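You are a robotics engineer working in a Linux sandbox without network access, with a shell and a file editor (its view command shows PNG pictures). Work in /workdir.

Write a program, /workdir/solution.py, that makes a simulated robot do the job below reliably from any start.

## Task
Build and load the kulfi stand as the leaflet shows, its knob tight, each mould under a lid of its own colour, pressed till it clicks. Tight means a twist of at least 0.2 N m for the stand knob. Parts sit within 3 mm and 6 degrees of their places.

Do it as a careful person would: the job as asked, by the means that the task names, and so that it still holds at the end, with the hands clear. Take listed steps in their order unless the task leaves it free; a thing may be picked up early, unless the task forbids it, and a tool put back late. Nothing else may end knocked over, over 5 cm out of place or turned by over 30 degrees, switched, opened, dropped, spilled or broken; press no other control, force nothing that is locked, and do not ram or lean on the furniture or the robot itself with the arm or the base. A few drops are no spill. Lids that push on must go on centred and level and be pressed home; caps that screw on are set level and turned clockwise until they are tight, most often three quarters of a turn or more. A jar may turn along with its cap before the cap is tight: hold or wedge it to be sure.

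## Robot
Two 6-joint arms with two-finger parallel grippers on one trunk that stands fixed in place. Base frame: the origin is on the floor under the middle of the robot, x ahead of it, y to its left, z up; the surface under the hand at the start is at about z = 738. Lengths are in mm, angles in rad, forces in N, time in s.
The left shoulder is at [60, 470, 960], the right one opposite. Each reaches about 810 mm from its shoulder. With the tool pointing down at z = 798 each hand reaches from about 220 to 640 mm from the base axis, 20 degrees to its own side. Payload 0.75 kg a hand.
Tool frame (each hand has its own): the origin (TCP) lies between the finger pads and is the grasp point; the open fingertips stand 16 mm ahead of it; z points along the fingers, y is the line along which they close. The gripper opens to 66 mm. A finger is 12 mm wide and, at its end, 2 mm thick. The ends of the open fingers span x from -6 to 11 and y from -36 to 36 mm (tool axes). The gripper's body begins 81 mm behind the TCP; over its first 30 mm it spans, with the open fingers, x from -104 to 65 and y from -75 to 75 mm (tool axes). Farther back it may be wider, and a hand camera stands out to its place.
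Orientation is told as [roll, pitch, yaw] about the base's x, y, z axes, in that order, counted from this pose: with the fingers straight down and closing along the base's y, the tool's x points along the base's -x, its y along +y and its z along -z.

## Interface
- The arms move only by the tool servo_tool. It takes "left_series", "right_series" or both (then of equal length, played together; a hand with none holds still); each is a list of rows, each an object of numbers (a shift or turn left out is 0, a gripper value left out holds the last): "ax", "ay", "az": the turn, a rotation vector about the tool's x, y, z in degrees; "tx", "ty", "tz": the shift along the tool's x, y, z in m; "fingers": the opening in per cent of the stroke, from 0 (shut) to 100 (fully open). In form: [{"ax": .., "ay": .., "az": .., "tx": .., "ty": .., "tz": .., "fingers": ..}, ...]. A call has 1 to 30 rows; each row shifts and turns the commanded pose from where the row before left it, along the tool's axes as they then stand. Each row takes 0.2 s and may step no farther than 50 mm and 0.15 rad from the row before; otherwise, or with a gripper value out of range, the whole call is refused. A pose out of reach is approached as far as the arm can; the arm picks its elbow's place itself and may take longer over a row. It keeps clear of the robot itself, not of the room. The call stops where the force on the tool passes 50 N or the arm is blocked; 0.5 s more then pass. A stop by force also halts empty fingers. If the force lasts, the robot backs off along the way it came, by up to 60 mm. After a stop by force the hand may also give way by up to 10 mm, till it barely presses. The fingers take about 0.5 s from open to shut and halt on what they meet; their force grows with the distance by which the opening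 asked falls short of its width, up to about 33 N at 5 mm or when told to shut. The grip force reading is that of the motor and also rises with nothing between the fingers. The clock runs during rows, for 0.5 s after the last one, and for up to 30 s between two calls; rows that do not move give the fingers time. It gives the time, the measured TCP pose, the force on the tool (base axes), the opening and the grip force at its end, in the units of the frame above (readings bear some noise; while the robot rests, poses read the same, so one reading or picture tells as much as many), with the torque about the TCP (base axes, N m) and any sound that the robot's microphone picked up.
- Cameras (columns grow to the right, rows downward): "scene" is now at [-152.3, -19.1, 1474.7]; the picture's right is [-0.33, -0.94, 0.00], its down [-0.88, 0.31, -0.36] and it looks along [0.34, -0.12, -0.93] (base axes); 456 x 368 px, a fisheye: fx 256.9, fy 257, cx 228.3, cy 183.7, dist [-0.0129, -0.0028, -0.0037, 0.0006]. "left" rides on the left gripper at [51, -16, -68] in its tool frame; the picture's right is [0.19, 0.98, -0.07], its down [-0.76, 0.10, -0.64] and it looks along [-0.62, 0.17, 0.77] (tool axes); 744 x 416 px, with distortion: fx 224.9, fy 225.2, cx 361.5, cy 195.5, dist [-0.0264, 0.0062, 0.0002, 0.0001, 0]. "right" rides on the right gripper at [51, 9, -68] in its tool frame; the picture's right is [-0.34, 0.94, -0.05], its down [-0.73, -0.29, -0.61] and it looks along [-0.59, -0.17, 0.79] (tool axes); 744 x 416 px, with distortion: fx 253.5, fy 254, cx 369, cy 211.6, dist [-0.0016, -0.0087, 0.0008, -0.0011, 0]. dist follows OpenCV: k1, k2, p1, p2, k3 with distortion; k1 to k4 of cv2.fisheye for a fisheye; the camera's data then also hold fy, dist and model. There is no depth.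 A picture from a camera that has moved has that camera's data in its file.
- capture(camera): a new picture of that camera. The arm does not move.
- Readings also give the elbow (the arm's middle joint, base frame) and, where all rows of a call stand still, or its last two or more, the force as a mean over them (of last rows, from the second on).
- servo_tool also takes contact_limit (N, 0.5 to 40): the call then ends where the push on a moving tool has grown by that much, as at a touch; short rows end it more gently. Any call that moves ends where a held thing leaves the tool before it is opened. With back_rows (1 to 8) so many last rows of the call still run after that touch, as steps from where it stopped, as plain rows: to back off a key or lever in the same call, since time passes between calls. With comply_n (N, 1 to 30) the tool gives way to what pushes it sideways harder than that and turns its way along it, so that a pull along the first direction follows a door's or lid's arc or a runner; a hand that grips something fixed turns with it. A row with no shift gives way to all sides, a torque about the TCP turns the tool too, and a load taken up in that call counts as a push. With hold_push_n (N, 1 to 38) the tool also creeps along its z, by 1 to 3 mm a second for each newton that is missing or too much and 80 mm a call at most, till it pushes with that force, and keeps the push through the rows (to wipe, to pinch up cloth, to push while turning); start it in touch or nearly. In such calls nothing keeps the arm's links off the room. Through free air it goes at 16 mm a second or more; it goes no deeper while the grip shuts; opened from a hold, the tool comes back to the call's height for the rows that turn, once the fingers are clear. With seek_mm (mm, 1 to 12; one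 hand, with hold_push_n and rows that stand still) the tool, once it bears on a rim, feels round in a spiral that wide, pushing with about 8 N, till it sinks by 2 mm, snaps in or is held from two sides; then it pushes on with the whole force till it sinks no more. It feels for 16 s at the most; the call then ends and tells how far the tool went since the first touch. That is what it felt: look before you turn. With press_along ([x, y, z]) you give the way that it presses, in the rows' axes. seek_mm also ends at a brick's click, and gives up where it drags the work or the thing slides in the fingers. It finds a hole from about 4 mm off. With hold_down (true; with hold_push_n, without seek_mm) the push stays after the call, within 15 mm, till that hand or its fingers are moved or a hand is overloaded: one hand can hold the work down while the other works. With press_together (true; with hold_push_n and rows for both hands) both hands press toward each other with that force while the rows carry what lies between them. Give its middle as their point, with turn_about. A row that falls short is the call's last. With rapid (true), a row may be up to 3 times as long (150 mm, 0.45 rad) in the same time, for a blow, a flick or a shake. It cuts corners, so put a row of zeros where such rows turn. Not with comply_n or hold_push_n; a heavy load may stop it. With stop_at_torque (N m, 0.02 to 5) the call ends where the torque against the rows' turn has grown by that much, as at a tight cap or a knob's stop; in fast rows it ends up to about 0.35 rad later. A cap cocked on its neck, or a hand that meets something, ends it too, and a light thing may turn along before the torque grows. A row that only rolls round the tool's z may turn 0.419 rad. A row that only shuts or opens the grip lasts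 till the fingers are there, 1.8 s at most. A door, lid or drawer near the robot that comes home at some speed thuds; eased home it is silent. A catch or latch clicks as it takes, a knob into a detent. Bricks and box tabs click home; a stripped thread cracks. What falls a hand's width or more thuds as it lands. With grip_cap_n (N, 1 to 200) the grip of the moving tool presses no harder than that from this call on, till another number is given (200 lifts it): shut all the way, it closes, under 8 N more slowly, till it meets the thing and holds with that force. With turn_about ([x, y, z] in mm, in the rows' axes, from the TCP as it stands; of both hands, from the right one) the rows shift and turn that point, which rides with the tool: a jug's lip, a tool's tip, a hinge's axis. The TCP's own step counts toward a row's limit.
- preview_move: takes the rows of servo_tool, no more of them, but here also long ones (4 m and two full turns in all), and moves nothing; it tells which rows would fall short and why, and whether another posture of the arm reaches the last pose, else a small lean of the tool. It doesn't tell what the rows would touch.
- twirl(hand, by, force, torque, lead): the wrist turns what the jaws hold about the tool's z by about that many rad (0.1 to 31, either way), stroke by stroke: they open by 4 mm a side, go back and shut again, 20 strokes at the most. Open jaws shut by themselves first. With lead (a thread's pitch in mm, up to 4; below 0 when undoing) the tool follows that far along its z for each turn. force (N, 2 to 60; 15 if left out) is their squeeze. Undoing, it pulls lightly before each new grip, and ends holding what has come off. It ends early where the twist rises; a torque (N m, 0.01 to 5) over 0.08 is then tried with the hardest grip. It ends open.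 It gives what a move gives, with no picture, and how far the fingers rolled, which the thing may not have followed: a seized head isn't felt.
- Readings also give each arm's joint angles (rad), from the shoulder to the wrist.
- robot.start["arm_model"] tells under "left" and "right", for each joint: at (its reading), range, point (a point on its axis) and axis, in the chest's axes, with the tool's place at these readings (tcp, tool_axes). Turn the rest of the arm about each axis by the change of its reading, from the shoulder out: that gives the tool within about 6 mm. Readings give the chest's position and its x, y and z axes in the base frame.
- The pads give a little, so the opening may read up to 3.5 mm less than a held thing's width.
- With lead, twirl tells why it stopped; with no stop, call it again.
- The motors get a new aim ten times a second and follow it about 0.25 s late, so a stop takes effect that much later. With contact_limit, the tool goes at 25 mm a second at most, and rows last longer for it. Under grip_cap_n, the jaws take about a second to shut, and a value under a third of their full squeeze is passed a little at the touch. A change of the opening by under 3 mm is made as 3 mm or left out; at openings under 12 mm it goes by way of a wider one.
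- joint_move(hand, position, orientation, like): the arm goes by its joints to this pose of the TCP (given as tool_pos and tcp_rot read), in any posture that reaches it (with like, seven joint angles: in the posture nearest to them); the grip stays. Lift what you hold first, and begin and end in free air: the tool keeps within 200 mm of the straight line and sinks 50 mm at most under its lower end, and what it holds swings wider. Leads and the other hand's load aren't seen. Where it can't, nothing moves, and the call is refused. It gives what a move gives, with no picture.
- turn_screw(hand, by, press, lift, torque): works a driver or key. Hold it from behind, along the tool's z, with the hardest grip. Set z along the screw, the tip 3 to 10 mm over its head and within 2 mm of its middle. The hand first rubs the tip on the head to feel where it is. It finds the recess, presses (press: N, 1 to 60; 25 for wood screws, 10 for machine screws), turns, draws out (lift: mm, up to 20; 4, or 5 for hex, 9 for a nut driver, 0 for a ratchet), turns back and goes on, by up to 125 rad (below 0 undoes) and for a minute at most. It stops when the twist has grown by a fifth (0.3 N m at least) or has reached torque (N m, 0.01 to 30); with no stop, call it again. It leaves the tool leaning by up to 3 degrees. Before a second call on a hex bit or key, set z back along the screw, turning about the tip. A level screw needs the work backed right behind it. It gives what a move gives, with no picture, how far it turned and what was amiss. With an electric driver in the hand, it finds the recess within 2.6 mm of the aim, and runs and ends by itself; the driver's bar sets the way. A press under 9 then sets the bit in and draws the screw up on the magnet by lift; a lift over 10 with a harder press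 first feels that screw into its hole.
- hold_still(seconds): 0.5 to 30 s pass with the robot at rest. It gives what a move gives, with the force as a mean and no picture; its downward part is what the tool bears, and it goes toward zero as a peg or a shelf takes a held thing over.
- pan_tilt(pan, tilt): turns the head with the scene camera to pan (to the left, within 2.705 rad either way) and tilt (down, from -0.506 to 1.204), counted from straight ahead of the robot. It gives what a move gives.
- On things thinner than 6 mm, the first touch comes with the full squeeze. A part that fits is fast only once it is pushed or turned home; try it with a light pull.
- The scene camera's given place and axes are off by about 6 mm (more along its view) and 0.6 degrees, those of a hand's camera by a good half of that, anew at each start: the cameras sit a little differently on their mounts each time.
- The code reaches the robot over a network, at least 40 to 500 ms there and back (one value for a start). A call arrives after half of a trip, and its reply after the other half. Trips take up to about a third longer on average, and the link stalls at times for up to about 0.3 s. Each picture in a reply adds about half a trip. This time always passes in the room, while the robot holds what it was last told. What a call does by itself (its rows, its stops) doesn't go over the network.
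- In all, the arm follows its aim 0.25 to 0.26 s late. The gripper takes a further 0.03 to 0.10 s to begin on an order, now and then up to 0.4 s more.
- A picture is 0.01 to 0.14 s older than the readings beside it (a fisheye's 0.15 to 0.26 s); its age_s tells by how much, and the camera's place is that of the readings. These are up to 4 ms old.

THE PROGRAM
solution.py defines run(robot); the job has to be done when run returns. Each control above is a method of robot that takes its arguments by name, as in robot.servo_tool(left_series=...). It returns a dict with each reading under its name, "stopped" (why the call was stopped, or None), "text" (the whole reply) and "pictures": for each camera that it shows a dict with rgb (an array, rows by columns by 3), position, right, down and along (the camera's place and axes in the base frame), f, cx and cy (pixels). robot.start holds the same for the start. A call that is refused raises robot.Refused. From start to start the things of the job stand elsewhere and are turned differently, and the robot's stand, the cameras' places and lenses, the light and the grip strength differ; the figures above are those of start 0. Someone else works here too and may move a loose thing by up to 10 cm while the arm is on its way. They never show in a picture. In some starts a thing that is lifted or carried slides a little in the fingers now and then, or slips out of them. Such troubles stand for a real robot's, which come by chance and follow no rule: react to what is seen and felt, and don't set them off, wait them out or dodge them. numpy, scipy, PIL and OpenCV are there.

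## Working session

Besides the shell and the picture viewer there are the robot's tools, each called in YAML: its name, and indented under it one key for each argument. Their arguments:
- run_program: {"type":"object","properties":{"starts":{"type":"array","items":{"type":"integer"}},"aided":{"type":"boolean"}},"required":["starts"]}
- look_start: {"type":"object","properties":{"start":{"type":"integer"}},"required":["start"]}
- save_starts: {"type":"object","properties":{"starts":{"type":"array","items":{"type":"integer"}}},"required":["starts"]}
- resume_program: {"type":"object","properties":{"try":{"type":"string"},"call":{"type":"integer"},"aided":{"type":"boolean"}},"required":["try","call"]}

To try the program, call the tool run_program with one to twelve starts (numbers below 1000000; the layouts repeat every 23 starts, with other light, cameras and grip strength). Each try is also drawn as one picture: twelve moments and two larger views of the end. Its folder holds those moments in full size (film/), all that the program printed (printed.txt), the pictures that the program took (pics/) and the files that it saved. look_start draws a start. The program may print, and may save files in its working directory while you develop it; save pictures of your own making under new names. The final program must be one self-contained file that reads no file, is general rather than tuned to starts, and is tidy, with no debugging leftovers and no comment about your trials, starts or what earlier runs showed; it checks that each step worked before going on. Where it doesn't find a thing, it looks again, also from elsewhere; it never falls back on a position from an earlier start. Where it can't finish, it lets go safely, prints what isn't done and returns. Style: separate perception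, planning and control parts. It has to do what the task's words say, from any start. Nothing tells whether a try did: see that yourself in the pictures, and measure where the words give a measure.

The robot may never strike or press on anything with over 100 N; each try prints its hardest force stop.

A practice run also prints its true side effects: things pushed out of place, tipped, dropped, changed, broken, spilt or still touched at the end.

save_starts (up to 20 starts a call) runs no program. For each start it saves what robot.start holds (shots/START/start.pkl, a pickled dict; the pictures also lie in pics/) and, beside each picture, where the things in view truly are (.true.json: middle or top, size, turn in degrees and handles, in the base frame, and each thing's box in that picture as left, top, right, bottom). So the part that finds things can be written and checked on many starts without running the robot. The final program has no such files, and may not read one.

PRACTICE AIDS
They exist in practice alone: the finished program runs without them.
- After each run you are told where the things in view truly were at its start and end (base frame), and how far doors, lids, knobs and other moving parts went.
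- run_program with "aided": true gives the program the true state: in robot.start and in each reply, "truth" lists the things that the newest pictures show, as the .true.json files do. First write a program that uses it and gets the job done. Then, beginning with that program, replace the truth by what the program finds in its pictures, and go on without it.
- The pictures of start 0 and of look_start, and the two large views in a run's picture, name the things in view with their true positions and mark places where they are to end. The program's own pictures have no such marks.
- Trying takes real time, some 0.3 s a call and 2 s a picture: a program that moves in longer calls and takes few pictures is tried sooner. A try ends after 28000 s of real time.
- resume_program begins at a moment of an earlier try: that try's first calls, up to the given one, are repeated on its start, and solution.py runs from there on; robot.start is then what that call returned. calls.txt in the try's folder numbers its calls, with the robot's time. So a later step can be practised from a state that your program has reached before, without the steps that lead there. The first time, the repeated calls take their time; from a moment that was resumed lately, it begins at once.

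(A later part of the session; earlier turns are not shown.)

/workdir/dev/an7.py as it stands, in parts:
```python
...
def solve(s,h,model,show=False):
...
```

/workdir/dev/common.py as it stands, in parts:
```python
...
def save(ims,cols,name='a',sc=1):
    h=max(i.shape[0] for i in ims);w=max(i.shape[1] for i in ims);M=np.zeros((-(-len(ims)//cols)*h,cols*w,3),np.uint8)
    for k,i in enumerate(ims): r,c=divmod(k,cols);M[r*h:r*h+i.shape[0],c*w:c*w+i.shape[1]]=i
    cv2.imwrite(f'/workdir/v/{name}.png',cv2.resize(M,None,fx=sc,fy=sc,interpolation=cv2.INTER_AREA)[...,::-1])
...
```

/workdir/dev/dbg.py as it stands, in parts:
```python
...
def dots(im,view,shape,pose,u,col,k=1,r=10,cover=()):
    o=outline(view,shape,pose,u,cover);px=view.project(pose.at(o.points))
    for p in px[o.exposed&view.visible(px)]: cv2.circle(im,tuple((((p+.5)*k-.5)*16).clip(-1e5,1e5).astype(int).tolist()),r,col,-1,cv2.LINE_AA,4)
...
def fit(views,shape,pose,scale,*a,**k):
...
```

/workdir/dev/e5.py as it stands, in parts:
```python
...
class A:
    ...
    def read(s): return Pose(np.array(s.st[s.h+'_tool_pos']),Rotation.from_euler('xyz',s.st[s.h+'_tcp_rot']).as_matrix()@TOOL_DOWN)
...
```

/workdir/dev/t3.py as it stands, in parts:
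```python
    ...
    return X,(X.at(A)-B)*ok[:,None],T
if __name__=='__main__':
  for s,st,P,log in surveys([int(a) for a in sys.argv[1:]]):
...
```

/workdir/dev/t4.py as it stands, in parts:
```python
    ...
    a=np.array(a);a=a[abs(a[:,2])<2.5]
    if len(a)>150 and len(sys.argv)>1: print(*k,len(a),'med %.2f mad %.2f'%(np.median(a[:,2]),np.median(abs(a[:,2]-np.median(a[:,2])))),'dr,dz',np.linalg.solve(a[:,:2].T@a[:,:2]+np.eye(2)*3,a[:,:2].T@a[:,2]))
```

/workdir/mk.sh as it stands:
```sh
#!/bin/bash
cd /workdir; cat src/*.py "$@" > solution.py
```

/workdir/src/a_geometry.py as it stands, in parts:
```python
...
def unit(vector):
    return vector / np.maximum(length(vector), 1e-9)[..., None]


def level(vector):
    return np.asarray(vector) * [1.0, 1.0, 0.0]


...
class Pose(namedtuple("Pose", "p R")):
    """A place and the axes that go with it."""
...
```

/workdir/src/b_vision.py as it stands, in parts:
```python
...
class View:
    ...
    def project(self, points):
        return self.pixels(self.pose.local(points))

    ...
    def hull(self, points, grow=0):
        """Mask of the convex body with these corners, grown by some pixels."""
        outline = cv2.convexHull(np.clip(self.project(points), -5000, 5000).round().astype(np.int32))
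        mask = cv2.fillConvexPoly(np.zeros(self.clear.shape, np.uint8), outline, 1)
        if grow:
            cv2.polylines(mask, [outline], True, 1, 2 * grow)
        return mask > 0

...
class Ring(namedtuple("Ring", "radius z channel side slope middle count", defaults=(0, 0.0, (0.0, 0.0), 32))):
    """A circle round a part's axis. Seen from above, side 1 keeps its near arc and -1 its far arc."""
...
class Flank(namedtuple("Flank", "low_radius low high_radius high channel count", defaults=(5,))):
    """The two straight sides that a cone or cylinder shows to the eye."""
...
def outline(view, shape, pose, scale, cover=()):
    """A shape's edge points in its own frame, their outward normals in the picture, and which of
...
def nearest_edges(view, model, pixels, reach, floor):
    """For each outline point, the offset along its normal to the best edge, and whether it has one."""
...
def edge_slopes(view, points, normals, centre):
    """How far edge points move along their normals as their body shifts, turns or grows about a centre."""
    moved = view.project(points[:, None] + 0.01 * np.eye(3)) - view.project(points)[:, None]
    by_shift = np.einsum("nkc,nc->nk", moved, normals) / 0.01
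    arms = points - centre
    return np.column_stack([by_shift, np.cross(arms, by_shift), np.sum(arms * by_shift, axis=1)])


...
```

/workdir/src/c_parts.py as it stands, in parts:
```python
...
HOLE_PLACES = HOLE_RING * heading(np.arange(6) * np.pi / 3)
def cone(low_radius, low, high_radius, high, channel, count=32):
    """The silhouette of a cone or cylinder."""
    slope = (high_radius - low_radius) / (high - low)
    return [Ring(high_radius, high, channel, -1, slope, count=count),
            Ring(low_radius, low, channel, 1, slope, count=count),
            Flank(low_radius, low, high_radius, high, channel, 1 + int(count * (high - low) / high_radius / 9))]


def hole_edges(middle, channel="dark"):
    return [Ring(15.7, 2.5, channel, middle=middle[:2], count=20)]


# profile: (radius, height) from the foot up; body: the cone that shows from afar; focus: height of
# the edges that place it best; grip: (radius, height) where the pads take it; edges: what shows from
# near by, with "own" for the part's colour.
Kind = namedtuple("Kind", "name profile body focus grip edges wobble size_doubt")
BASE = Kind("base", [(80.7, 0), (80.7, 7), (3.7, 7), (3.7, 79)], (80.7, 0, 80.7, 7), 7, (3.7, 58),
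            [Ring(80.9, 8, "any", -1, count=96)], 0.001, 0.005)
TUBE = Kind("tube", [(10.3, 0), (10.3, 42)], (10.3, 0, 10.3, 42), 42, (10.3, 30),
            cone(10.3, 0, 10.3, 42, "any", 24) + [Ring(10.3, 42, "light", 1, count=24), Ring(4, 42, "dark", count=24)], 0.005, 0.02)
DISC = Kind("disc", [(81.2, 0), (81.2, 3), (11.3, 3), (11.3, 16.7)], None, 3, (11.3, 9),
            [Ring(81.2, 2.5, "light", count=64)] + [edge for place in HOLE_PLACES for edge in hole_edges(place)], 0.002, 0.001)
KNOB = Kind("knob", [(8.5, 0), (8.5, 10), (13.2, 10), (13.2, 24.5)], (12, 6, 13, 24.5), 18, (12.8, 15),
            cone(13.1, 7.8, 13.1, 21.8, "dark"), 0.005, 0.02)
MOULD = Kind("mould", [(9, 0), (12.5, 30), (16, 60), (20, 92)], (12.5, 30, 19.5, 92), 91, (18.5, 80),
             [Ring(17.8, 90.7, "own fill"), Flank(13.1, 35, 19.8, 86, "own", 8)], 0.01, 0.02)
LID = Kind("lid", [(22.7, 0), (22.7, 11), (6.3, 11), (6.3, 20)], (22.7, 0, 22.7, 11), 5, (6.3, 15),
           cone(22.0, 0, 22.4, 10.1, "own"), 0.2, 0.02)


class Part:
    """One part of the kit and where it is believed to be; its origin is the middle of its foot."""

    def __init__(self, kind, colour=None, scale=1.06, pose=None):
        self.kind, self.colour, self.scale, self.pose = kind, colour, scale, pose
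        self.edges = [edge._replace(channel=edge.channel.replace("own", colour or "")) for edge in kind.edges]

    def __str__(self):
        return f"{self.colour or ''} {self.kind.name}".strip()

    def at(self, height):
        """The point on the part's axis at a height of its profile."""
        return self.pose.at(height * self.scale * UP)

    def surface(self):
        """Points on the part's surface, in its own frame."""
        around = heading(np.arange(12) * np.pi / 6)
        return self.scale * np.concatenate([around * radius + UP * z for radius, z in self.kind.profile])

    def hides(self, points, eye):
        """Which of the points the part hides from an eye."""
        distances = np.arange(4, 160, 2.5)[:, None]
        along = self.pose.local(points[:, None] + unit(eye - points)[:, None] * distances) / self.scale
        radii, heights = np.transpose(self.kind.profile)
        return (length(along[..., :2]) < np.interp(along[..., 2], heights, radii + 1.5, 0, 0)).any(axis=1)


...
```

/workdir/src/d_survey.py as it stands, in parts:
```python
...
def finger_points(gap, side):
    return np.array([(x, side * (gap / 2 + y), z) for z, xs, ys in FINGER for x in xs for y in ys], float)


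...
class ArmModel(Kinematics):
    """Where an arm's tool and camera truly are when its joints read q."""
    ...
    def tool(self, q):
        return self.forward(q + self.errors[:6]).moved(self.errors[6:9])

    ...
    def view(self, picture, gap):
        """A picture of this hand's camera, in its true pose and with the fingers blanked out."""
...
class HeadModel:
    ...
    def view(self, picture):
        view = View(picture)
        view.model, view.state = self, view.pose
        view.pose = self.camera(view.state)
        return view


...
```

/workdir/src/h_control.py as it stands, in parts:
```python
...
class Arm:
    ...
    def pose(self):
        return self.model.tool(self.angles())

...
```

run_program:
  starts: [9,12]
  aided: true

```text
start 9: the program ran to its end; ended at 675 s after 240 calls; force stops 1, the hardest at 50 N; side effects: kulfi base is still touched; picture: runs/012_start9/film.png
truly, at the start (base frame, mm): kulfi stand base middle [470.0, 22.0, 786.0], turned -99.0 degrees; spacer tube middle [438.0, -325.0, 775.0], turned -62.0 degrees; mould holder disc middle [553.0, -266.0, 763.0], turned 160.0 degrees; pistachio kulfi mould middle [634.0, 346.0, 799.0], turned 69.0 degrees; mango kulfi mould middle [559.0, 287.0, 799.0], turned -170.0 degrees; rose kulfi mould middle [613.0, 208.0, 799.0], turned -102.0 degrees; pistachio kulfi mould middle [549.0, 218.0, 799.0], turned -121.0 degrees; mango kulfi mould middle [570.0, 355.0, 799.0], turned 100.0 degrees; rose kulfi mould middle [623.0, 277.0, 799.0], turned 146.0 degrees; stand knob middle [379.0, -231.0, 766.0], turned -69.0 degrees; green mould lid middle [399.0, 376.0, 761.0], turned 144.0 degrees; yellow mould lid middle [494.0, 229.0, 764.0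], turned 14.0 degrees; pink mould lid middle [490.0, 287.0, 764.0], turned 22.0 degrees; green mould lid middle [496.0, 357.0, 764.0], turned -115.0 degrees; yellow mould lid middle [405.0, 180.0, 761.0], turned -25.0 degrees; pink mould lid middle [429.0, 304.0, 764.0], turned -1.0 degrees
truly, at the end (base frame, mm): kulfi stand base middle [464.0, 25.0, 793.0], turned -99.0 degrees; spacer tube middle [438.0, -326.0, 775.0], turned -61.0 degrees; mould holder disc middle [553.0, -265.0, 763.0], turned 160.0 degrees; pistachio kulfi mould middle [634.0, 346.0, 799.0], turned 69.0 degrees; rose kulfi mould middle [613.0, 208.0, 799.0], turned -102.0 degrees; pistachio kulfi mould middle [549.0, 218.0, 799.0], turned -121.0 degrees; mango kulfi mould middle [570.0, 355.0, 799.0], turned 100.0 degrees; rose kulfi mould middle [624.0, 277.0, 799.0], turned 146.0 degrees; stand knob middle [380.0, -232.0, 766.0], turned -62.0 degrees; green mould lid middle [400.0, 377.0, 761.0], turned 145.0 degrees; yellow mould lid middle [494.0, 229.0, 764.0], turned 14.0 degrees; pink mould lid middle [490.0, 287.0, 764.0], turned 22.0 degrees; yellow mould lid middle [405.0, 180.0, 761.0], turned -25.0 degrees; pink mould lid middle [430.0, 304.0, 764.0], turned -1.0 degrees; mould board middle [536.0, 290.0, 764.0], turned -99.0 degrees; lid board middle [503.0, -258.0, 759.0], turned -86.0 degrees

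start 12: the program ran to its end; ended at 711 s after 246 calls; force stops 0; side effects: kulfi base is still touched; picture: runs/012_start12/film.png
truly, at the start (base frame, mm): kulfi stand base middle [480.0, 103.0, 793.0], turned -61.0 degrees; spacer tube middle [458.0, -117.0, 780.0], turned 38.0 degrees; mould holder disc middle [628.0, -136.0, 766.0], turned 5.0 degrees; pistachio kulfi mould middle [635.0, 443.0, 808.0], turned 114.0 degrees; rose kulfi mould middle [621.0, 284.0, 808.0], turned -41.0 degrees; mango kulfi mould middle [554.0, 370.0, 808.0], turned 95.0 degrees; pistachio kulfi mould middle [547.0, 290.0, 808.0], turned -34.0 degrees; rose kulfi mould middle [628.0, 364.0, 808.0], turned 58.0 degrees; mango kulfi mould middle [561.0, 450.0, 808.0], turned 129.0 degrees; stand knob middle [441.0, -178.0, 770.0], turned -148.0 degrees; green mould lid middle [408.0, 512.0, 766.0], turned -1.0 degrees; pink mould lid middle [488.0, 378.0, 768.0], turned -51.0 degrees; yellow mould lid middle [470.0, 309.0, 768.0], turned 147.0 degrees; green mould lid middle [496.0, 446.0, 768.0], turned -103.0 degrees; pink mould lid middle [412.0, 369.0, 768.0], turned -75.0 degrees; yellow mould lid middle [400.0, 293.0, 768.0], turned -168.0 degrees
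truly, at the end (base frame, mm): kulfi stand base middle [470.0, 102.0, 803.0], turned -61.0 degrees; spacer tube middle [459.0, -116.0, 780.0], turned 36.0 degrees; mould holder disc middle [630.0, -135.0, 766.0], turned 5.0 degrees; pistachio kulfi mould middle [635.0, 443.0, 808.0], turned 114.0 degrees; rose kulfi mould middle [621.0, 284.0, 808.0], turned -41.0 degrees; mango kulfi mould middle [553.0, 370.0, 808.0], turned 95.0 degrees; pistachio kulfi mould middle [547.0, 292.0, 808.0], turned -35.0 degrees; rose kulfi mould middle [628.0, 364.0, 808.0], turned 57.0 degrees; stand knob middle [441.0, -175.0, 770.0], turned -148.0 degrees; green mould lid middle [408.0, 513.0, 766.0], turned -1.0 degrees; pink mould lid middle [487.0, 378.0, 768.0], turned -51.0 degrees; yellow mould lid middle [470.0, 309.0, 768.0], turned 147.0 degrees; green mould lid middle [496.0, 446.0, 768.0], turned -103.0 degrees; pink mould lid middle [412.0, 369.0, 768.0], turned -75.0 degrees; yellow mould lid middle [401.0, 292.0, 768.0], turned -168.0 degrees; lid board middle [585.0, -139.0, 762.0], turned -73.0 degrees
```

```bash
cd /workdir; cat runs/012_start9/out.txt
```

```text
surveyed 88.08377432823181
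== tube 44
  fit recognise tube [46, 49] sup 0.98 seen 1.00 p [ 435.1 -325.6  755.4] d [-0.9 -0.6  1.4] ax [-0.  -0.2]
  fit recognise tube [46, 49] sup 0.25 seen 1.00 p [ 457.2 -301.8  758.2] d [-0.8  1.2  4.2] ax [0.  0.1]
  fit recognise tube [46, 49] sup 0.23 seen 1.00 p [ 472.6 -339.3  751.3] d [ 0.6  3.7 -2.7] ax [0.1 0. ]
  fit recognise tube [46, 49, 51] sup 0.98 seen 1.00 p [ 435.1 -325.3  755.5] d [0.  0.3 0.1] ax [ 0.  -0.3]
  settle #53 tries 1 [ 0.57 -0.32  1.36] trim [0. 0. 0. 0. 0. 0.]
  fit find_hold tube [57] sup 0.88 seen 0.74 p [ 433.4 -325.6  755.9] d [-1.9 -0.5  0.7] ax [-0.4  0.1]
gap 19.2 32.4 lean 0.18981439654512247 q [ 0.37  0.46  1.87  0.    0.8  -0.03]
lag [ 2.17  0.71 -0.23 -1.63  0.9   1.75]
  fit find_hold tube [59] sup 0.92 seen 0.74 p [ 433.5 -325.2  795.5] d [-2.1 -0.5  0.8] ax [-0.1  0.1]
  fit find_hold tube [61] sup 0.93 seen 0.74 p [329.6  -0.8 847.3] d [0.2 0.  0. ] ax [-0.2  0. ]
  fit run tube [64] sup 0.53 seen 1.00 p [328.8   0.4 846.7] d [-1.   1.3 -1. ] ax [-0.1  4.5]
  fit run tube [66] sup 0.49 seen 1.00 p [330.2  -0.5 846.2] d [ 0.4  0.5 -1.5] ax [-0.4 -1.5]
  settle #70 tries 1 [ 0.49 -0.75  0.07] trim [0. 0. 0. 0. 0. 0.]
== knob 74
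  fit recognise knob [76, 79] sup 0.79 seen 1.00 p [ 375.6 -231.2  755.7] d [-0.7  0.2  0.3] ax [-0. -0.]
  fit recognise knob [76, 79] sup 0.21 seen 1.00 p [ 393.2 -201.   764.9] d [-3.1 -3.6  9.5] ax [ 0.  -0.1]
  fit recognise knob [76, 79] sup 0.16 seen 1.00 p [ 369.3 -270.6  761.5] d [ 3.  -3.2  6.1] ax [-0. -0.]
  fit recognise knob [76, 79, 81] sup 0.84 seen 1.00 p [ 375.8 -231.1  755.8] d [0.1 0.2 0.2] ax [-0.1 -0. ]
  settle #84 tries 2 [0.51 0.21 0.7 ] trim [ 1.  3. -0. -1. -0.  3.]
  fit find_hold knob [88] sup 0.92 seen 0.62 p [ 377.  -229.5  753.6] d [ 1.5  1.5 -2. ] ax [ 0.1 -3.6]
gap 24.5 33.2 lean 0.002960997541058234 q [ 0.65  0.48  1.9  -0.    0.75 -0.01]
lag [ 0.37  4.39 -3.76 -3.45  3.56  2.07]
  fit find_hold knob [90] sup 0.92 seen 0.62 p [ 377.  -230.7  791.8] d [ 2.3  0.9 -2.4] ax [-2.6 -0.8]
  fit find_hold knob [92] sup 1.00 seen 0.60 p [329.8  -1.6 847.9] d [ 0.  -0.3  0.4] ax [-0.9  1.5]
  fit run knob [95] sup 0.33 seen 1.00 p [330.7  -0.1 848.8] d [0.8 1.7 0.6] ax [-0.6  7.9]
  fit run knob [97] sup 0.60 seen 1.00 p [330.1  -2.1 849.8] d [ 0.2 -0.3  1.6] ax [ 4.2 -5.2]
  settle #101 tries 1 [ 1.07 -0.44  1.4 ] trim [0. 0. 0. 0. 0. 0.]
== disc 105
  fit recognise disc [107, 110] sup 1.00 seen 0.99 p [ 549.5 -266.1  755.7] d [-0.1  0.2  0.2] ax [ 0.1 -0. ]
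  fit recognise disc [107, 110] sup 0.07 seen 0.93 p [ 514.4 -256.2  756.3] d [ 2.8 -1.9  0.8] ax [0.1 0. ]
  fit recognise disc [107, 110] sup 0.09 seen 0.96 p [ 581.4 -244.5  753.5] d [ 1.8 -2.2 -2. ] ax [ 0. -0.]
  fit recognise disc [107, 110, 112] sup 1.00 seen 0.97 p [ 549.4 -266.2  755.7] d [-0.1  1.  -0. ] ax [ 0.1 -0. ]
  settle #116 tries 3 [ 0.06  0.32 -0.33] trim [ 0.  1. -2.  3.  4.  4.]
  fit find_hold disc [120] sup 0.97 seen 0.66 p [ 548.8 -264.9  755.3] d [-0.5  1.3 -0.2] ax [-0.  -0.1]
gap 21.2 32.8 lean 0.1238194002118186 q [ 0.4   0.86  1.18  0.    1.09 -0.04]
lag [ 1.21  6.49 -7.86  2.53  7.1   0.72]
  fit find_hold disc [122] sup 0.83 seen 0.66 p [ 548.2 -265.3  795.3] d [-0.6  1.2 -0.2] ax [ 0.2 -0. ]
  fit find_hold disc [125] sup 0.80 seen 0.66 p [328.9  -1.  846.1] d [-0.2  0.   0. ] ax [0.  0.4]
  fit run disc [128] sup 0.82 seen 1.00 p [328.4  -0.7 845.8] d [-0.4  0.3 -0.4] ax [0.1 0.7]
  fit run disc [130] sup 0.28 seen 1.00 p [330.5  -1.  847.6] d [1.7 0.  1.4] ax [0.4 1.2]
  settle #136 tries 2 [ 0.14  0.25 -1.09] trim [ 1. -5.  0. -0. -1.  3.]
== green lid 140
  fit recognise green lid [142, 144] sup 0.92 seen 1.00 p [399.7 375.8 751.9] d [-0.2  0.   0.1] ax [-11.2   2.4]
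  fit recognise green lid [142, 144] sup 0.13 seen 0.97 p [413.1 345.1 753.1] d [-2.9 -0.7  1.3] ax [-26.3   4.7]
  fit recognise green lid [142, 144] sup 0.18 seen 1.00 p [421.4 396.6 749.3] d [ 3.5 -3.1 -2.5] ax [-24.6  26.4]
  fit recognise green lid [142, 144, 146] sup 0.90 seen 1.00 p [399.8 375.8 751.9] d [0. 0. 0.] ax [-11.7   2.4]
  settle #151 tries 4 [-0.37 -0.21 -0.37] trim [ 2.  2.  6.  4.  2. -4.]
  fit find_hold green lid [155] sup 0.78 seen 0.64 p [399.6 376.7 752.3] d [0.  0.6 0.5] ax [-13.4   2. ]
gap 11.6 33.3 lean 11.564367698254989 q [-0.29  0.33  2.24  0.07  0.38 -0.04]
lag [-1.54  2.11  1.8   7.73  4.45 -5.61]
  fit find_hold green lid [157] sup 0.91 seen 0.64 p [397.8 377.  791.6] d [-0.4  0.9  1.1] ax [-11.5   1.1]
  fit find_hold green lid [160] sup 0.95 seen 0.61 p [330.1  -0.6 846.1] d [ 0.2  0.  -0.6] ax [-1.2 -0.3]
  fit run green lid [163] sup 0.81 seen 1.00 p [328.   -1.9 846.6] d [-2.  -1.3  0.5] ax [ 0.6 -0.8]
  fit run green lid [165] sup 0.81 seen 1.00 p [327.7  -2.2 846.8] d [-2.3 -1.6  0.7] ax [0.6 0.3]
  settle #171 tries 2 [ 0.76 -0.23  0.49] trim [ 5.  1.  5. -7. -1.  7.]
== yellow mould 175
  fit recognise yellow mould [177, 180] sup 0.88 seen 1.00 p [557.6 285.4 754.6] d [ 0.5  0.1 -0.4] ax [0.5 0.2]
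  fit recognise yellow mould [177, 180] sup 0.16 seen 0.94 p [570.3 251.5 754.4] d [-0.7  2.2 -0.5] ax [0.7 0.4]
  fit recognise yellow mould [177, 180] sup 0.23 seen 0.96 p [581.4 315.8 757.2] d [ 0.3 -1.5  2.2] ax [0.5 0.5]
  fit recognise yellow mould [177, 180, 182] sup 0.76 seen 1.00 p [556.9 285.1 754.6] d [-0.6 -0.3  0. ] ax [0.8 0.5]
  settle #191 tries 8 [-0.83 -0.18 -0.56] trim [ 4. -6. -1. -2.  6.  7.]
  fit find_hold yellow mould [195] sup 0.78 seen 0.83 p [555.5 284.9 756.9] d [-1.5  0.   2.1] ax [1.1 1.5]
gap 36.6 32.7 lean 0.5288501058227595 q [-0.36  0.78  1.09  0.03  1.29  0.05]
lag [0.1  0.1  1.   3.51 3.78 4.51]
  fit find_hold yellow mould [197] sup 0.76 seen 0.85 p [553.9 285.4 795.4] d [-2.  -0.5  2. ] ax [1.8 1.9]
  fit find_hold yellow mould [200] sup 0.92 seen 0.81 p [331.6  -4.9 845.4] d [ 0.7 -2.8  0.2] ax [-1.   2.1]
  fit run yellow mould [203] sup 0.58 seen 1.00 p [331.   -4.8 846.2] d [-0.2  0.2  0.7] ax [-1.4 -2.1]
  fit run yellow mould [205] sup 0.42 seen 1.00 p [331.2  -5.8 845. ] d [ 0.1 -0.9 -0.5] ax [-0.5 -1.2]
  settle #213 tries 4 [ 0.32 -0.22 -0.38] trim [ 7. -9.  5. -7.  0.  9.]
== base 217
  fit recognise base [219, 222] sup 0.88 seen 0.85 p [467.7  20.8 748.8] d [-0.1 -0.3  0.1] ax [0. 0.]
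  fit recognise base [219, 222] sup 0.12 seen 0.69 p [476.6  55.8 747. ] d [ 0.8  0.6 -1.7] ax [0. 0.]
  fit recognise base [219, 222] sup 0.23 seen 0.73 p [441.7   4.9 746.3] d [-0.1 -0.2 -2.4] ax [0. 0.]
  fit recognise base [219, 222, 224] sup 0.88 seen 0.77 p [467.7  20.8 748.8] d [ 0.  0. -0.] ax [ 0. -0.]
  settle #231 tries 6 [ 0.61 -0.54  1.25] trim [  6. -24.  24.  -3. -10.   5.]
  fit find_hold base [235] sup 0.94 seen 0.36 p [468.3  22.3 748.9] d [ 0.3  1.3 -0.2] ax [0.  1.1]
gap 7.0 32.7 lean 9.996104643682946 q [-0.84  0.99  0.79  0.04  1.2  -0.04]
lag [-0.29 42.92  7.    4.98  4.05 -1.62]
  fit find_hold base [237] sup 0.91 seen 0.35 p [461.7  30.1 760.7] d [ 0.5  0.5 -0.1] ax [ 1.5 -0.9]
   #240 servo_tool: stops so far: 1, the hardest at 50 N / stopped in row 5 (left hand): the force on the tool passed its limit at 50 N (the readings are from after the stop); the commanded pose is now the measured one
Traceback (most recent call last):
  File "solution.py", line 1198, in run
    arm.settle(home.moved(30*UP),PAD,1);arm.move(home);arm.grip(opening(part));arm.move(home.moved(60*UP));arm.grip(OPEN)
    ~~~~~~~~~~^^^^^^^^^^^^^^^^^^^^^^^^^
  File "solution.py", line 1168, in settle
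    n=SPY[0].n;r=_settle(s,goal,point,*a,**k);log('  settle #%d tries'%SPY[0].n,SPY[0].n-n,s.pose().at(point)-goal.at(point),'trim',(s.trim*1e3).round(0));return r
                 ~~~~~~~^^^^^^^^^^^^^^^^^^^^^
  File "solution.py", line 1024, in settle
    self.follow([q - 0.014 * sinking, q], 6.0)
    ~~~~~~~~~~~^^^^^^^^^^^^^^^^^^^^^^^^^^^^^^^
  File "solution.py", line 1005, in follow
    return self.send(aims + aims[-1:], gap)
           ~~~~~~~~~^^^^^^^^^^^^^^^^^^^^^^^
  File "solution.py", line 989, in send
    raise Trouble(f"the {self.name} arm stopped: {self.reading['stopped'] or 'out of reach'}")
<run_path>.Trouble: the left arm stopped: stopped in row 5 (left hand): the force on the tool passed its limit at 50 N (the readings are from after the stop); the commanded pose is now the measured one
```

```bash
cd /workdir
cat > dev/show.py <<'E'
from common import *
def load(run):
    R,M=pickle.load(open(glob.glob(f'/workdir/runs/{run}/views.pkl')[0],'rb'));models={}
    for h,d in M.items():
        m=ArmModel.__new__(ArmModel);m.__dict__.update(d);m.given_mount=Pose(*m.given_mount);models[h]=m
    V={}
    for r in R:
        v=models[r['hand']].view(r['pic'],r['gap']);v.rec=r;V[r['n']]=v
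    return V,models
def part_of(f): return Part(globals()[f[0][0].upper()],f[0][1],f[1],Pose(*f[2]))
def crop(v,p,size,draw=True,more=()):
    px=v.project(p.pose.at(p.surface()));lo=(px.min(0)-8).clip(0,[700,380]);hi=(px.max(0)+8).clip(40,[744,416]);k=size/(hi-lo).max()
    lo=lo.astype(int);hi=hi.astype(int);im=cv2.resize(v.rgb.astype(np.uint8),None,fx=k,fy=k,interpolation=cv2.INTER_CUBIC)
    if draw:
        for q in (p,*more): dots(im,v,q.edges,q.pose,q.scale,(0,255,255) if q.colour else (255,0,0),k,14)
    a,b=(lo*k).astype(int),(hi*k).astype(int);im=im[a[1]:b[1],a[0]:b[0]].copy();cv2.putText(im,str(v.rec['n']),(2,12),0,.45,(255,255,0));return im
if __name__=='__main__':
    V,M=load(sys.argv[1]);ims=[]
    for n in sys.argv[4:]:
        v=V[int(n.strip('rf'))];F=v.rec['fits']
        if 'f' in n or not F:
            im=v.rgb.astype(np.uint8)
            if 'r' not in n:
                for f in F:
                    if f[0]: p=part_of(f);dots(im,v,p.edges,p.pose,p.scale,(0,255,255) if f[3]>.6 else (255,0,0),1,12)
            cv2.putText(im,n,(2,12),0,.45,(255,255,0));ims.append(im if 'f' in n else cv2.resize(im,None,fx=int(sys.argv[2])/744,fy=int(sys.argv[2])/744))
        else: ims.append(crop(v,part_of(max(F[::-1],key=lambda f:f[3]>.3)),int(sys.argv[2]),'r' not in n))
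    save(ims,int(sys.argv[3]))
E
cd dev; python show.py 012_start9 380 4 61 64 66 51 92 95 97 81 160 163 165 146
```

```text
(no output)
```

View /workdir/v/a.png

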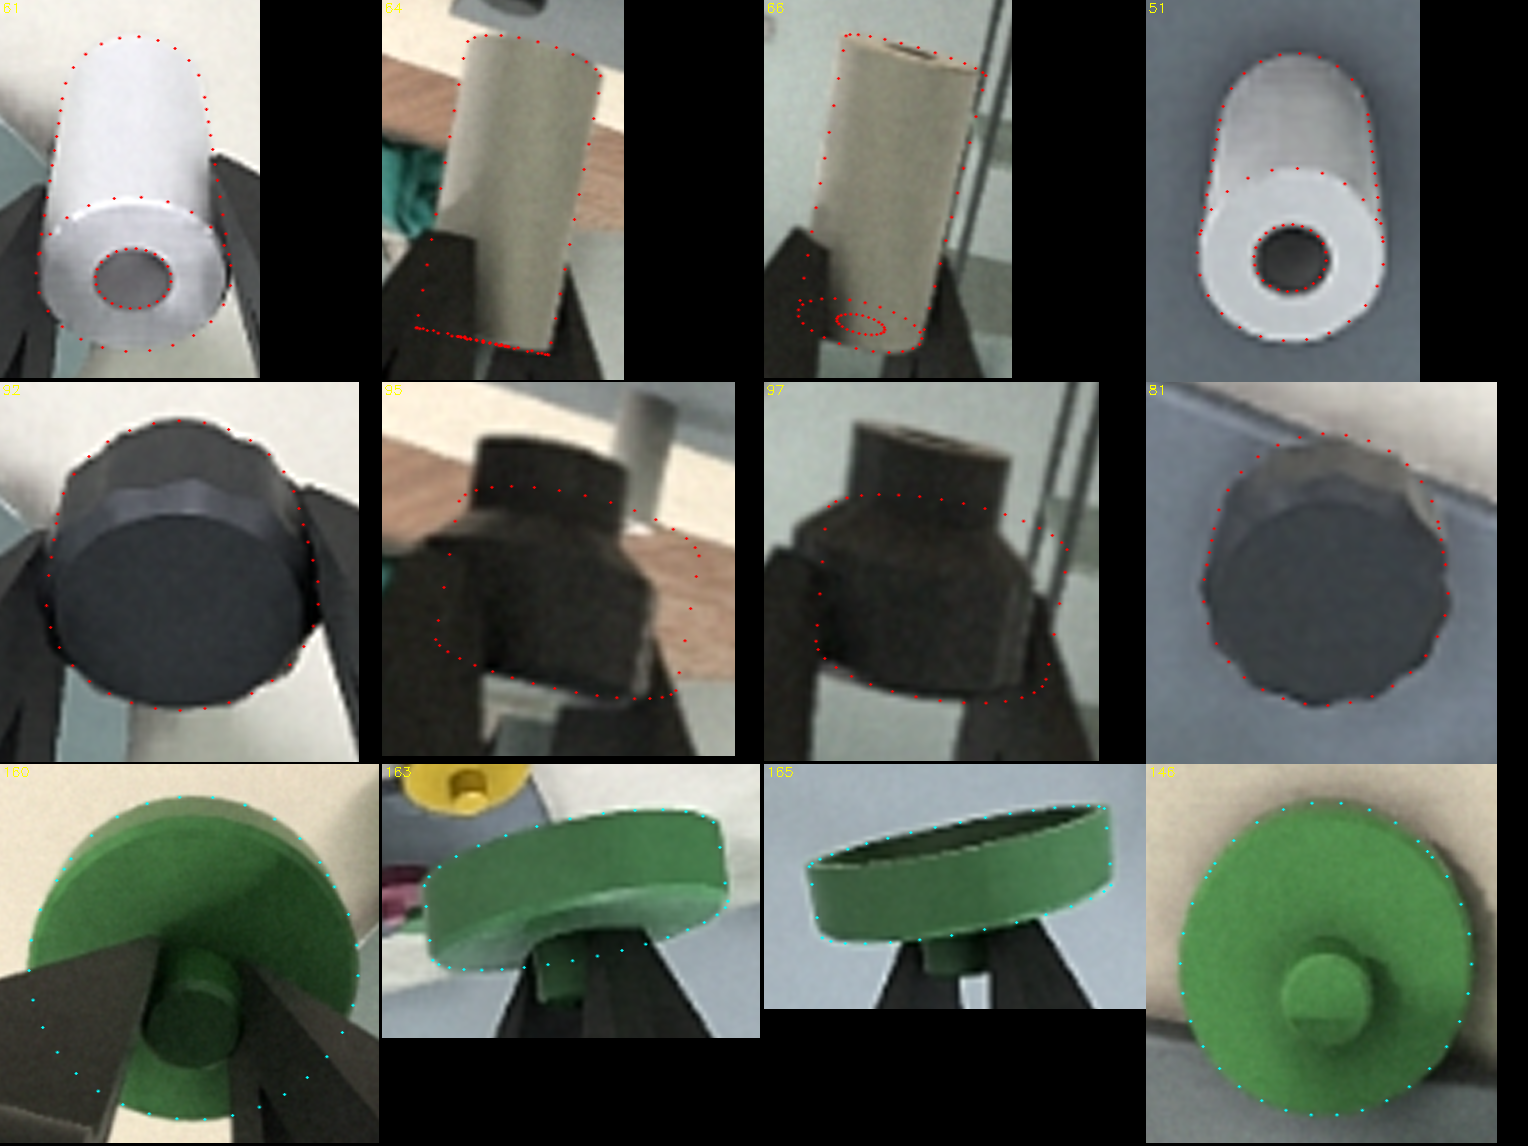

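```bash
cd /workdir/dev; python show.py 012_start9 500 3 200 203 205 182 128 130 125 224 233
```

```text
(no output)
```

View /workdir/v/a.png

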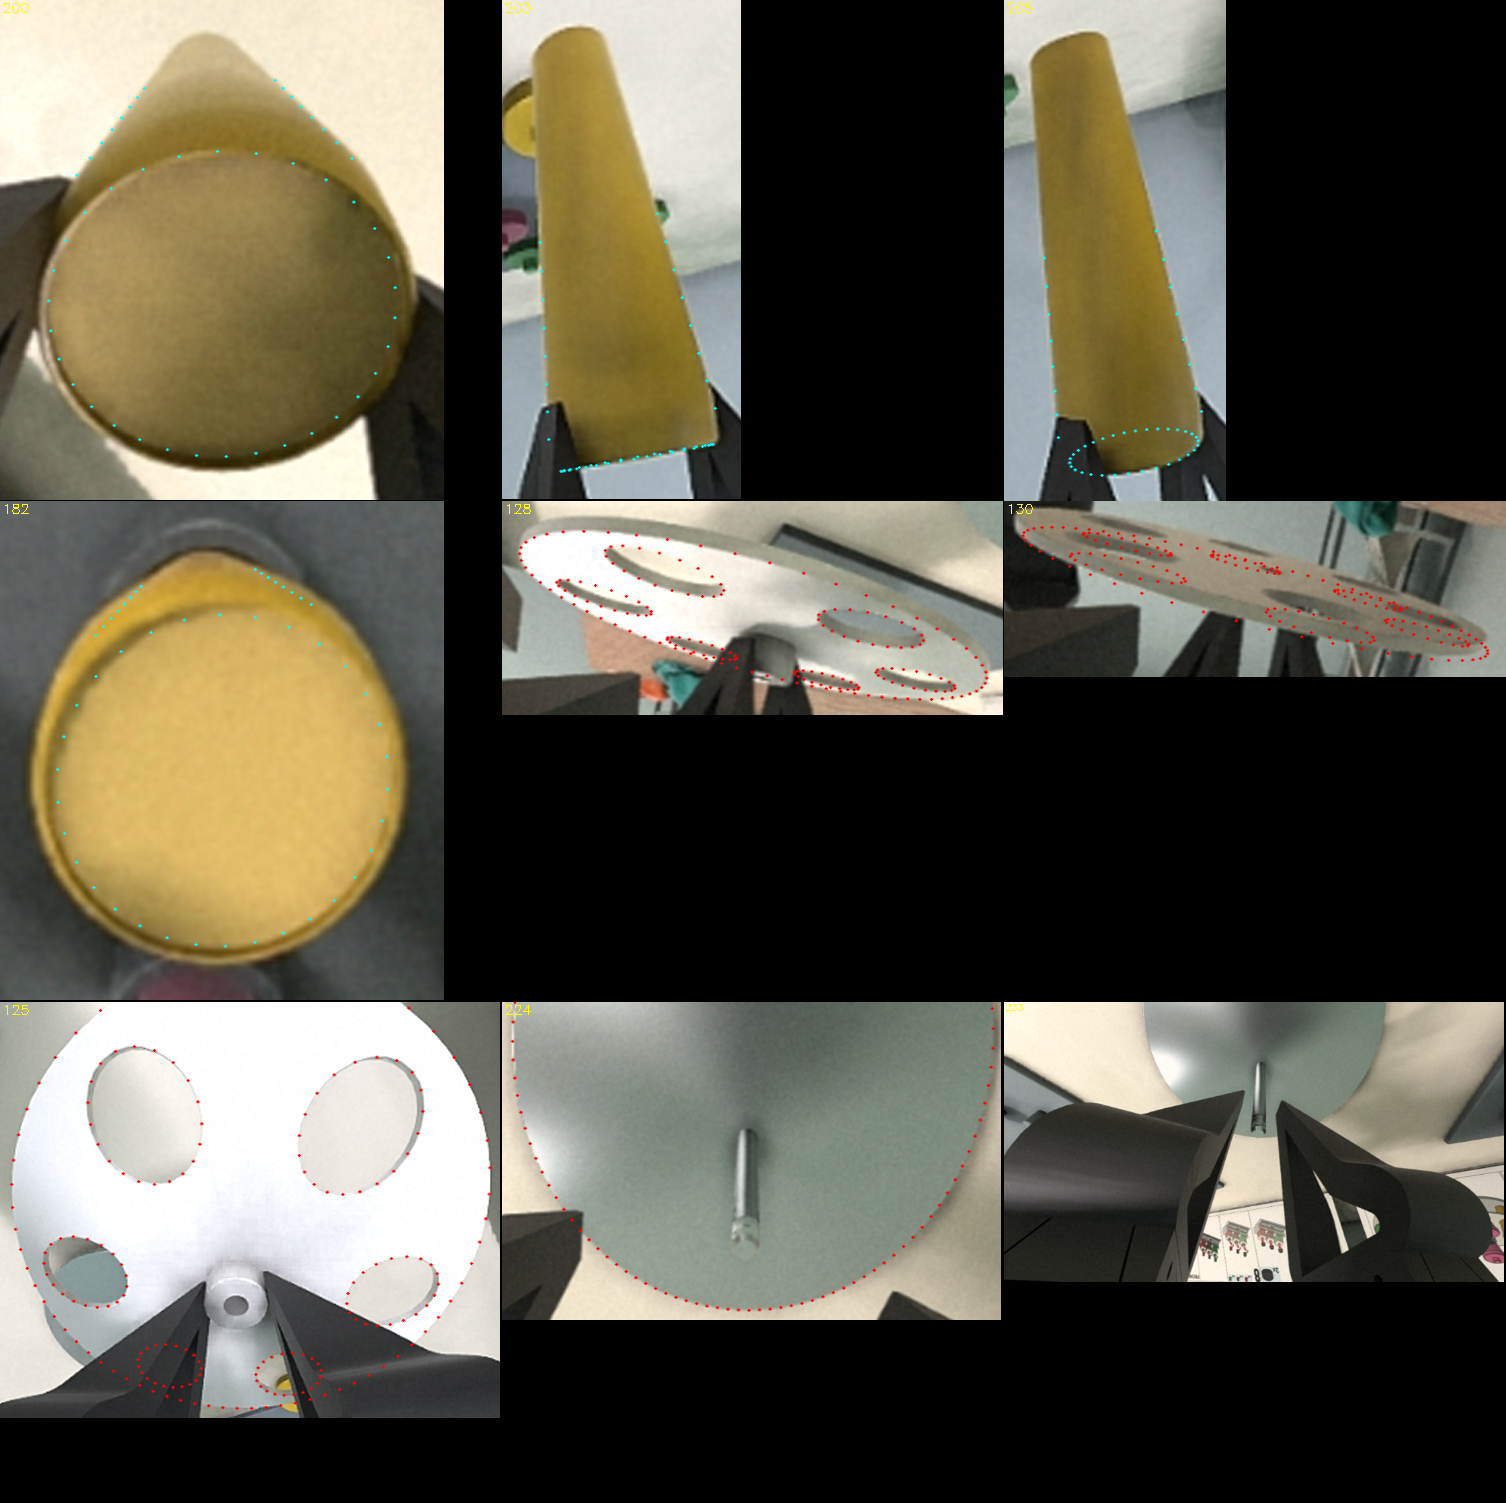

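```bash
cd /workdir/dev; cat > t8.py <<'E'
from show import *
import json,collections
S=collections.defaultdict(list)
for s in range(23):
    T={}
    for c in ('scene','left','right'):
        for t in json.load(open(f'/workdir/shots/{s}/pics/000_{c}.true.json'))['things']: T[t['name'].split()[-1]]=t['size']
    if 'base' not in T: continue
    u=(T['base'][0]+T.get('disc',T['base'])[0])/2/162.2
    for k,v in T.items(): S[k].append(np.array(v)/u)
for k,v in S.items(): print(k,len(v),np.mean(v,0),np.std(v,0))
ims=[]
for run in ('012_start9','012_start12'):
    V,M=load(run);ns=[n for n,v in V.items() if v.rec['fits'] and v.rec['fits'][-1][0][0]=='base']
    p=part_of(V[ns[2]].rec['fits'][-1]);p.edges=[Ring(3.7,z,'any',count=16) for z in (8,69)]+[Ring(3,79,'any',count=16)]
    p.kind=p.kind._replace(profile=[(8,8),(8,79)])
    for n in ns[:3]+[ns[3]-2]: ims.append(crop(V[n],p,560))
save(ims,4)
E
python t8.py
```

```text
base 23 [162.38 162.38  79.29] [0.23 0.23 0.27]
tube 23 [20.76 20.76 42.45] [0.32 0.32 0.25]
disc 23 [162.02 162.02  17.03] [0.23 0.23 0.26]
mould 23 [39.7  39.7  91.65] [0.25 0.25 0.28]
knob 23 [26.36 26.36 24.56] [0.26 0.26 0.3 ]
lid 23 [45.93 45.93 20.3 ] [0.24 0.24 0.23]
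```

View /workdir/v/a.png

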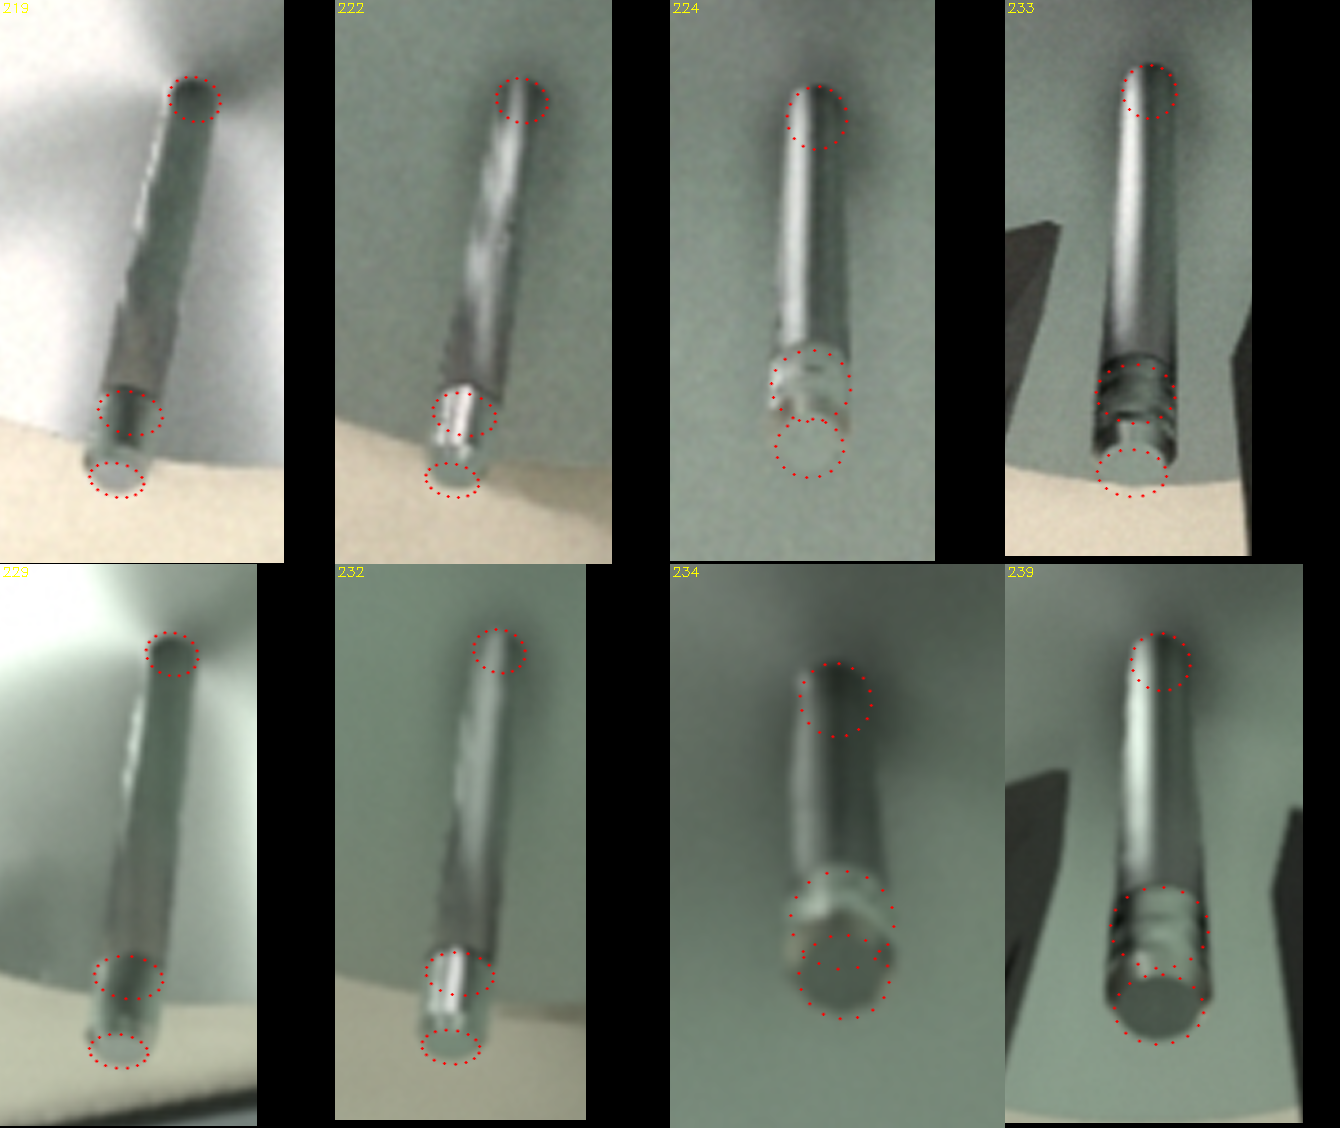

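```bash
cd /workdir; python - <<'E'
f='src/c_parts.py';s=open(f).read()
old=s[s.index('def hole_edges'):s.index('class Part')]
s=s.replace(old,'''# profile: (radius, height) from the foot up; body: the cone that shows from afar; focus: height of
# the edges that place it best; grip: (radius, height) where the pads take it; wobble: how far it may
# lean as it stands; size_doubt: how far its edges may belie its size; edges: what shows from near by,
# with "own" for the part's colour.
Kind = namedtuple("Kind", "name profile body focus grip wobble size_doubt edges")
BASE = Kind("base", [(81, 0), (81, 8), (3.7, 8), (3.7, 79.3)], (81, 0, 81, 7), 8, (3.7, 58), 0.001, 0.005,
            [Ring(81, 8, "any", -1, count=96)])
TUBE = Kind("tube", [(10.3, 0), (10.3, 42.4)], (10.3, 0, 10.3, 42), 42, (10.3, 28), 0.005, 0.02,
            cone(10.3, 0, 10.3, 42.2, "any", 24) + [Ring(10.3, 42.2, "light", 1, count=24), Ring(4, 42.4, "dark", count=24)])
DISC = Kind("disc", [(81, 0), (81, 3.5), (11.3, 3.5), (11.3, 17)], None, 3.5, (11.3, 9), 0.002, 0.001,
            [Ring(81.1, 3.5, "light", count=64)]
            + [Ring(15.7, 3.5, "dark", middle=place[:2], count=20) for place in HOLE_PLACES])
KNOB = Kind("knob", [(8.3, 0), (8.3, 8), (13, 12.5), (13, 24.6)], (12, 6, 13, 24.5), 18, (12.8, 16), 0.005, 0.02,
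            cone(12.7, 12.3, 12.7, 22.3, "dark"))
MOULD = Kind("mould", [(8.8, 0), (12.5, 30), (16, 60), (20, 91.7)], (12.5, 30, 19.5, 92), 91, (18.5, 80), 0.01, 0.02,
             [Ring(18.2, 91.7, "own fill", 1), Ring(19.9, 91.7, "own", -1, 0.12), Flank(13, 35, 19.9, 91.7, "own", 8)])
LID = Kind("lid", [(22.7, 0), (22.7, 11), (6.3, 11), (6.3, 20.3)], (22.7, 0, 22.7, 11), 5, (6.3, 15), 0.2, 0.02,
           cone(22.0, 0, 22.4, 10.1, "own"))


''');open(f,'w').write(s)
E
cd dev; cat > t9.py <<'E'
from show import *
import collections
R=collections.defaultdict(list)
for run in sys.argv[1:]:
    V,M=load(run);G={}
    for n,v in V.items():
        F=[f for f in v.rec['fits'] if f[3]>.6 and f[0]]
        if F: G.setdefault(F[-1][2][0].tobytes(),[F[-1]]).append(v)
    groups=[(part_of(g[0]),g[1:],None) for g in G.values() if len(g)>2]
    if run.startswith('012'):
        ns=list(V)
        for a,b,c in zip(ns,ns[1:],ns[2:]):
            if V[a].rec['gap']<60 and V[b].model is not V[a].model and V[c].model is V[b].model and V[a].rec['fits'][-1][0][0]!='disc':
                for w in (V[b],V[c]):
                    for sd in (-1,1): w.clear[w.hull(V[a].model.tool(V[a].state).at(finger_points(V[a].rec['gap'],sd)),2)]=0
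                groups.append((part_of(V[a].rec['fits'][-1]),[V[b]],.05));groups.append((part_of(V[a].rec['fits'][-1]),[V[c]],.05))
    for p,vs,tl in groups:
        f=fit(vs,p.edges,p.pose,p.scale,(1,1,2) if tl else (8,8,8),tl or p.kind.wobble,.1*(p.kind is DISC),p.kind.focus,reaches=(6,4,3,2,2,2));p.pose=f.pose
        for v in vs:
            for i,e in enumerate(p.edges):
                o=outline(v,[e],p.pose,p.scale)
                if not len(o.points): continue
                W=p.pose.at(o.points);off,ok=nearest_edges(v,o,v.project(W),2,1.5);bs=edge_slopes(v,W,o.normals,W)[:,:3]@p.pose.R
                ow=unit(level(o.points-np.r_[getattr(e,'middle',(0,0)),0]*p.scale))
                R[p.kind.name,min(i,1) if p.kind is DISC else i,str(tuple(e)[:4]).replace(p.colour or '#','')]+=list(np.c_[np.sum(bs*ow,1),bs[:,2],np.ones(len(off)),off][ok])
for k,a in sorted(R.items()):
    a=np.array(a);out=[]
    for n in (2,3):
        x=np.zeros(n)
        for _ in range(5): w=1/(1+((a[:,3]-a[:,:n]@x)/.5)**2);x=np.linalg.solve((a[:,:n].T*w)@a[:,:n]+np.eye(n),(a[:,:n].T*w)@a[:,3])
        out.append(x)
    print(*k,len(a),'med %.2f mad %.2f'%(np.median(a[:,3]),np.median(abs(a[:,3]-np.median(a[:,3])))),'dr,dz',*out)
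E
python t9.py 012_start9 012_start12
```

```text
base 0 (81, 8, 'any', -1) 368 med 0.03 mad 0.22 dr,dz [ 0.03 -0.03] [-0.07 -0.36  0.35]
disc 0 (81.1, 3.5, 'light', 0) 331 med -0.09 mad 0.22 dr,dz [-0.09  0.03] [-0.16 -0.09  0.16]
disc 1 (15.7, 3.5, 'dark', 0) 684 med 0.02 mad 0.26 dr,dz [ 0.03 -0.11] [ 0.09 -0.11 -0.08]
knob 0 (12.7, 22.3, 'dark', -1) 117 med 0.32 mad 0.27 dr,dz [ 0.44 -0.18] [ 0.69 -0.05 -0.33]
knob 1 (12.7, 12.3, 'dark', 1) 99 med 0.53 mad 0.68 dr,dz [0.45 0.07] [0.16 0.22 0.46]
knob 2 (12.7, 12.3, 12.7, 22.3) 42 med 0.34 mad 0.21 dr,dz [0.25 0.  ] [ 0.1  -0.    0.21]
lid 0 (22.4, 10.1, '', -1) 160 med 0.18 mad 0.18 dr,dz [ 0.16 -0.02] [ 0.12 -0.06  0.07]
lid 1 (22.0, 0, '', 1) 126 med 0.10 mad 0.33 dr,dz [0.15 0.02] [ 0.17 -0.   -0.05]
lid 2 (22.0, 0, 22.4, 10.1) 39 med 0.54 mad 0.38 dr,dz [ 0.32 -0.01] [ 0.38 -0.02 -0.1 ]
mould 0 (18.2, 91.7, ' fill', 1) 79 med 0.17 mad 0.31 dr,dz [0.23 0.23] [0.07 0.49 0.4 ]
mould 1 (19.9, 91.7, '', -1) 142 med 0.18 mad 0.22 dr,dz [0.1 0.1] [ 0.11  0.11 -0.02]
mould 2 (13, 35, 19.9, 91.7) 137 med 0.70 mad 0.42 dr,dz [ 0.46 -0.06] [ 0.44 -0.05  0.02]
tube 0 (10.3, 42.2, 'any', -1) 82 med -0.00 mad 0.20 dr,dz [ 0.05 -0.09] [ 0.11 -0.05 -0.09]
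tube 1 (10.3, 0, 'any', 1) 110 med 0.01 mad 0.32 dr,dz [-0.16 -0.25] [-0.25 -0.22  0.13]
tube 2 (10.3, 0, 10.3, 42.2) 180 med 0.11 mad 0.19 dr,dz [0.08 0.  ] [-0.22  0.    0.39]
tube 3 (10.3, 42.2, 'light', 1) 63 med 0.39 mad 0.32 dr,dz [ 0.25 -0.03] [0.08 0.07 0.27]
tube 4 (4, 42.4, 'dark', 0) 169 med -0.05 mad 0.23 dr,dz [-0.03  0.13] [ 0.21  0.19 -0.28]
```

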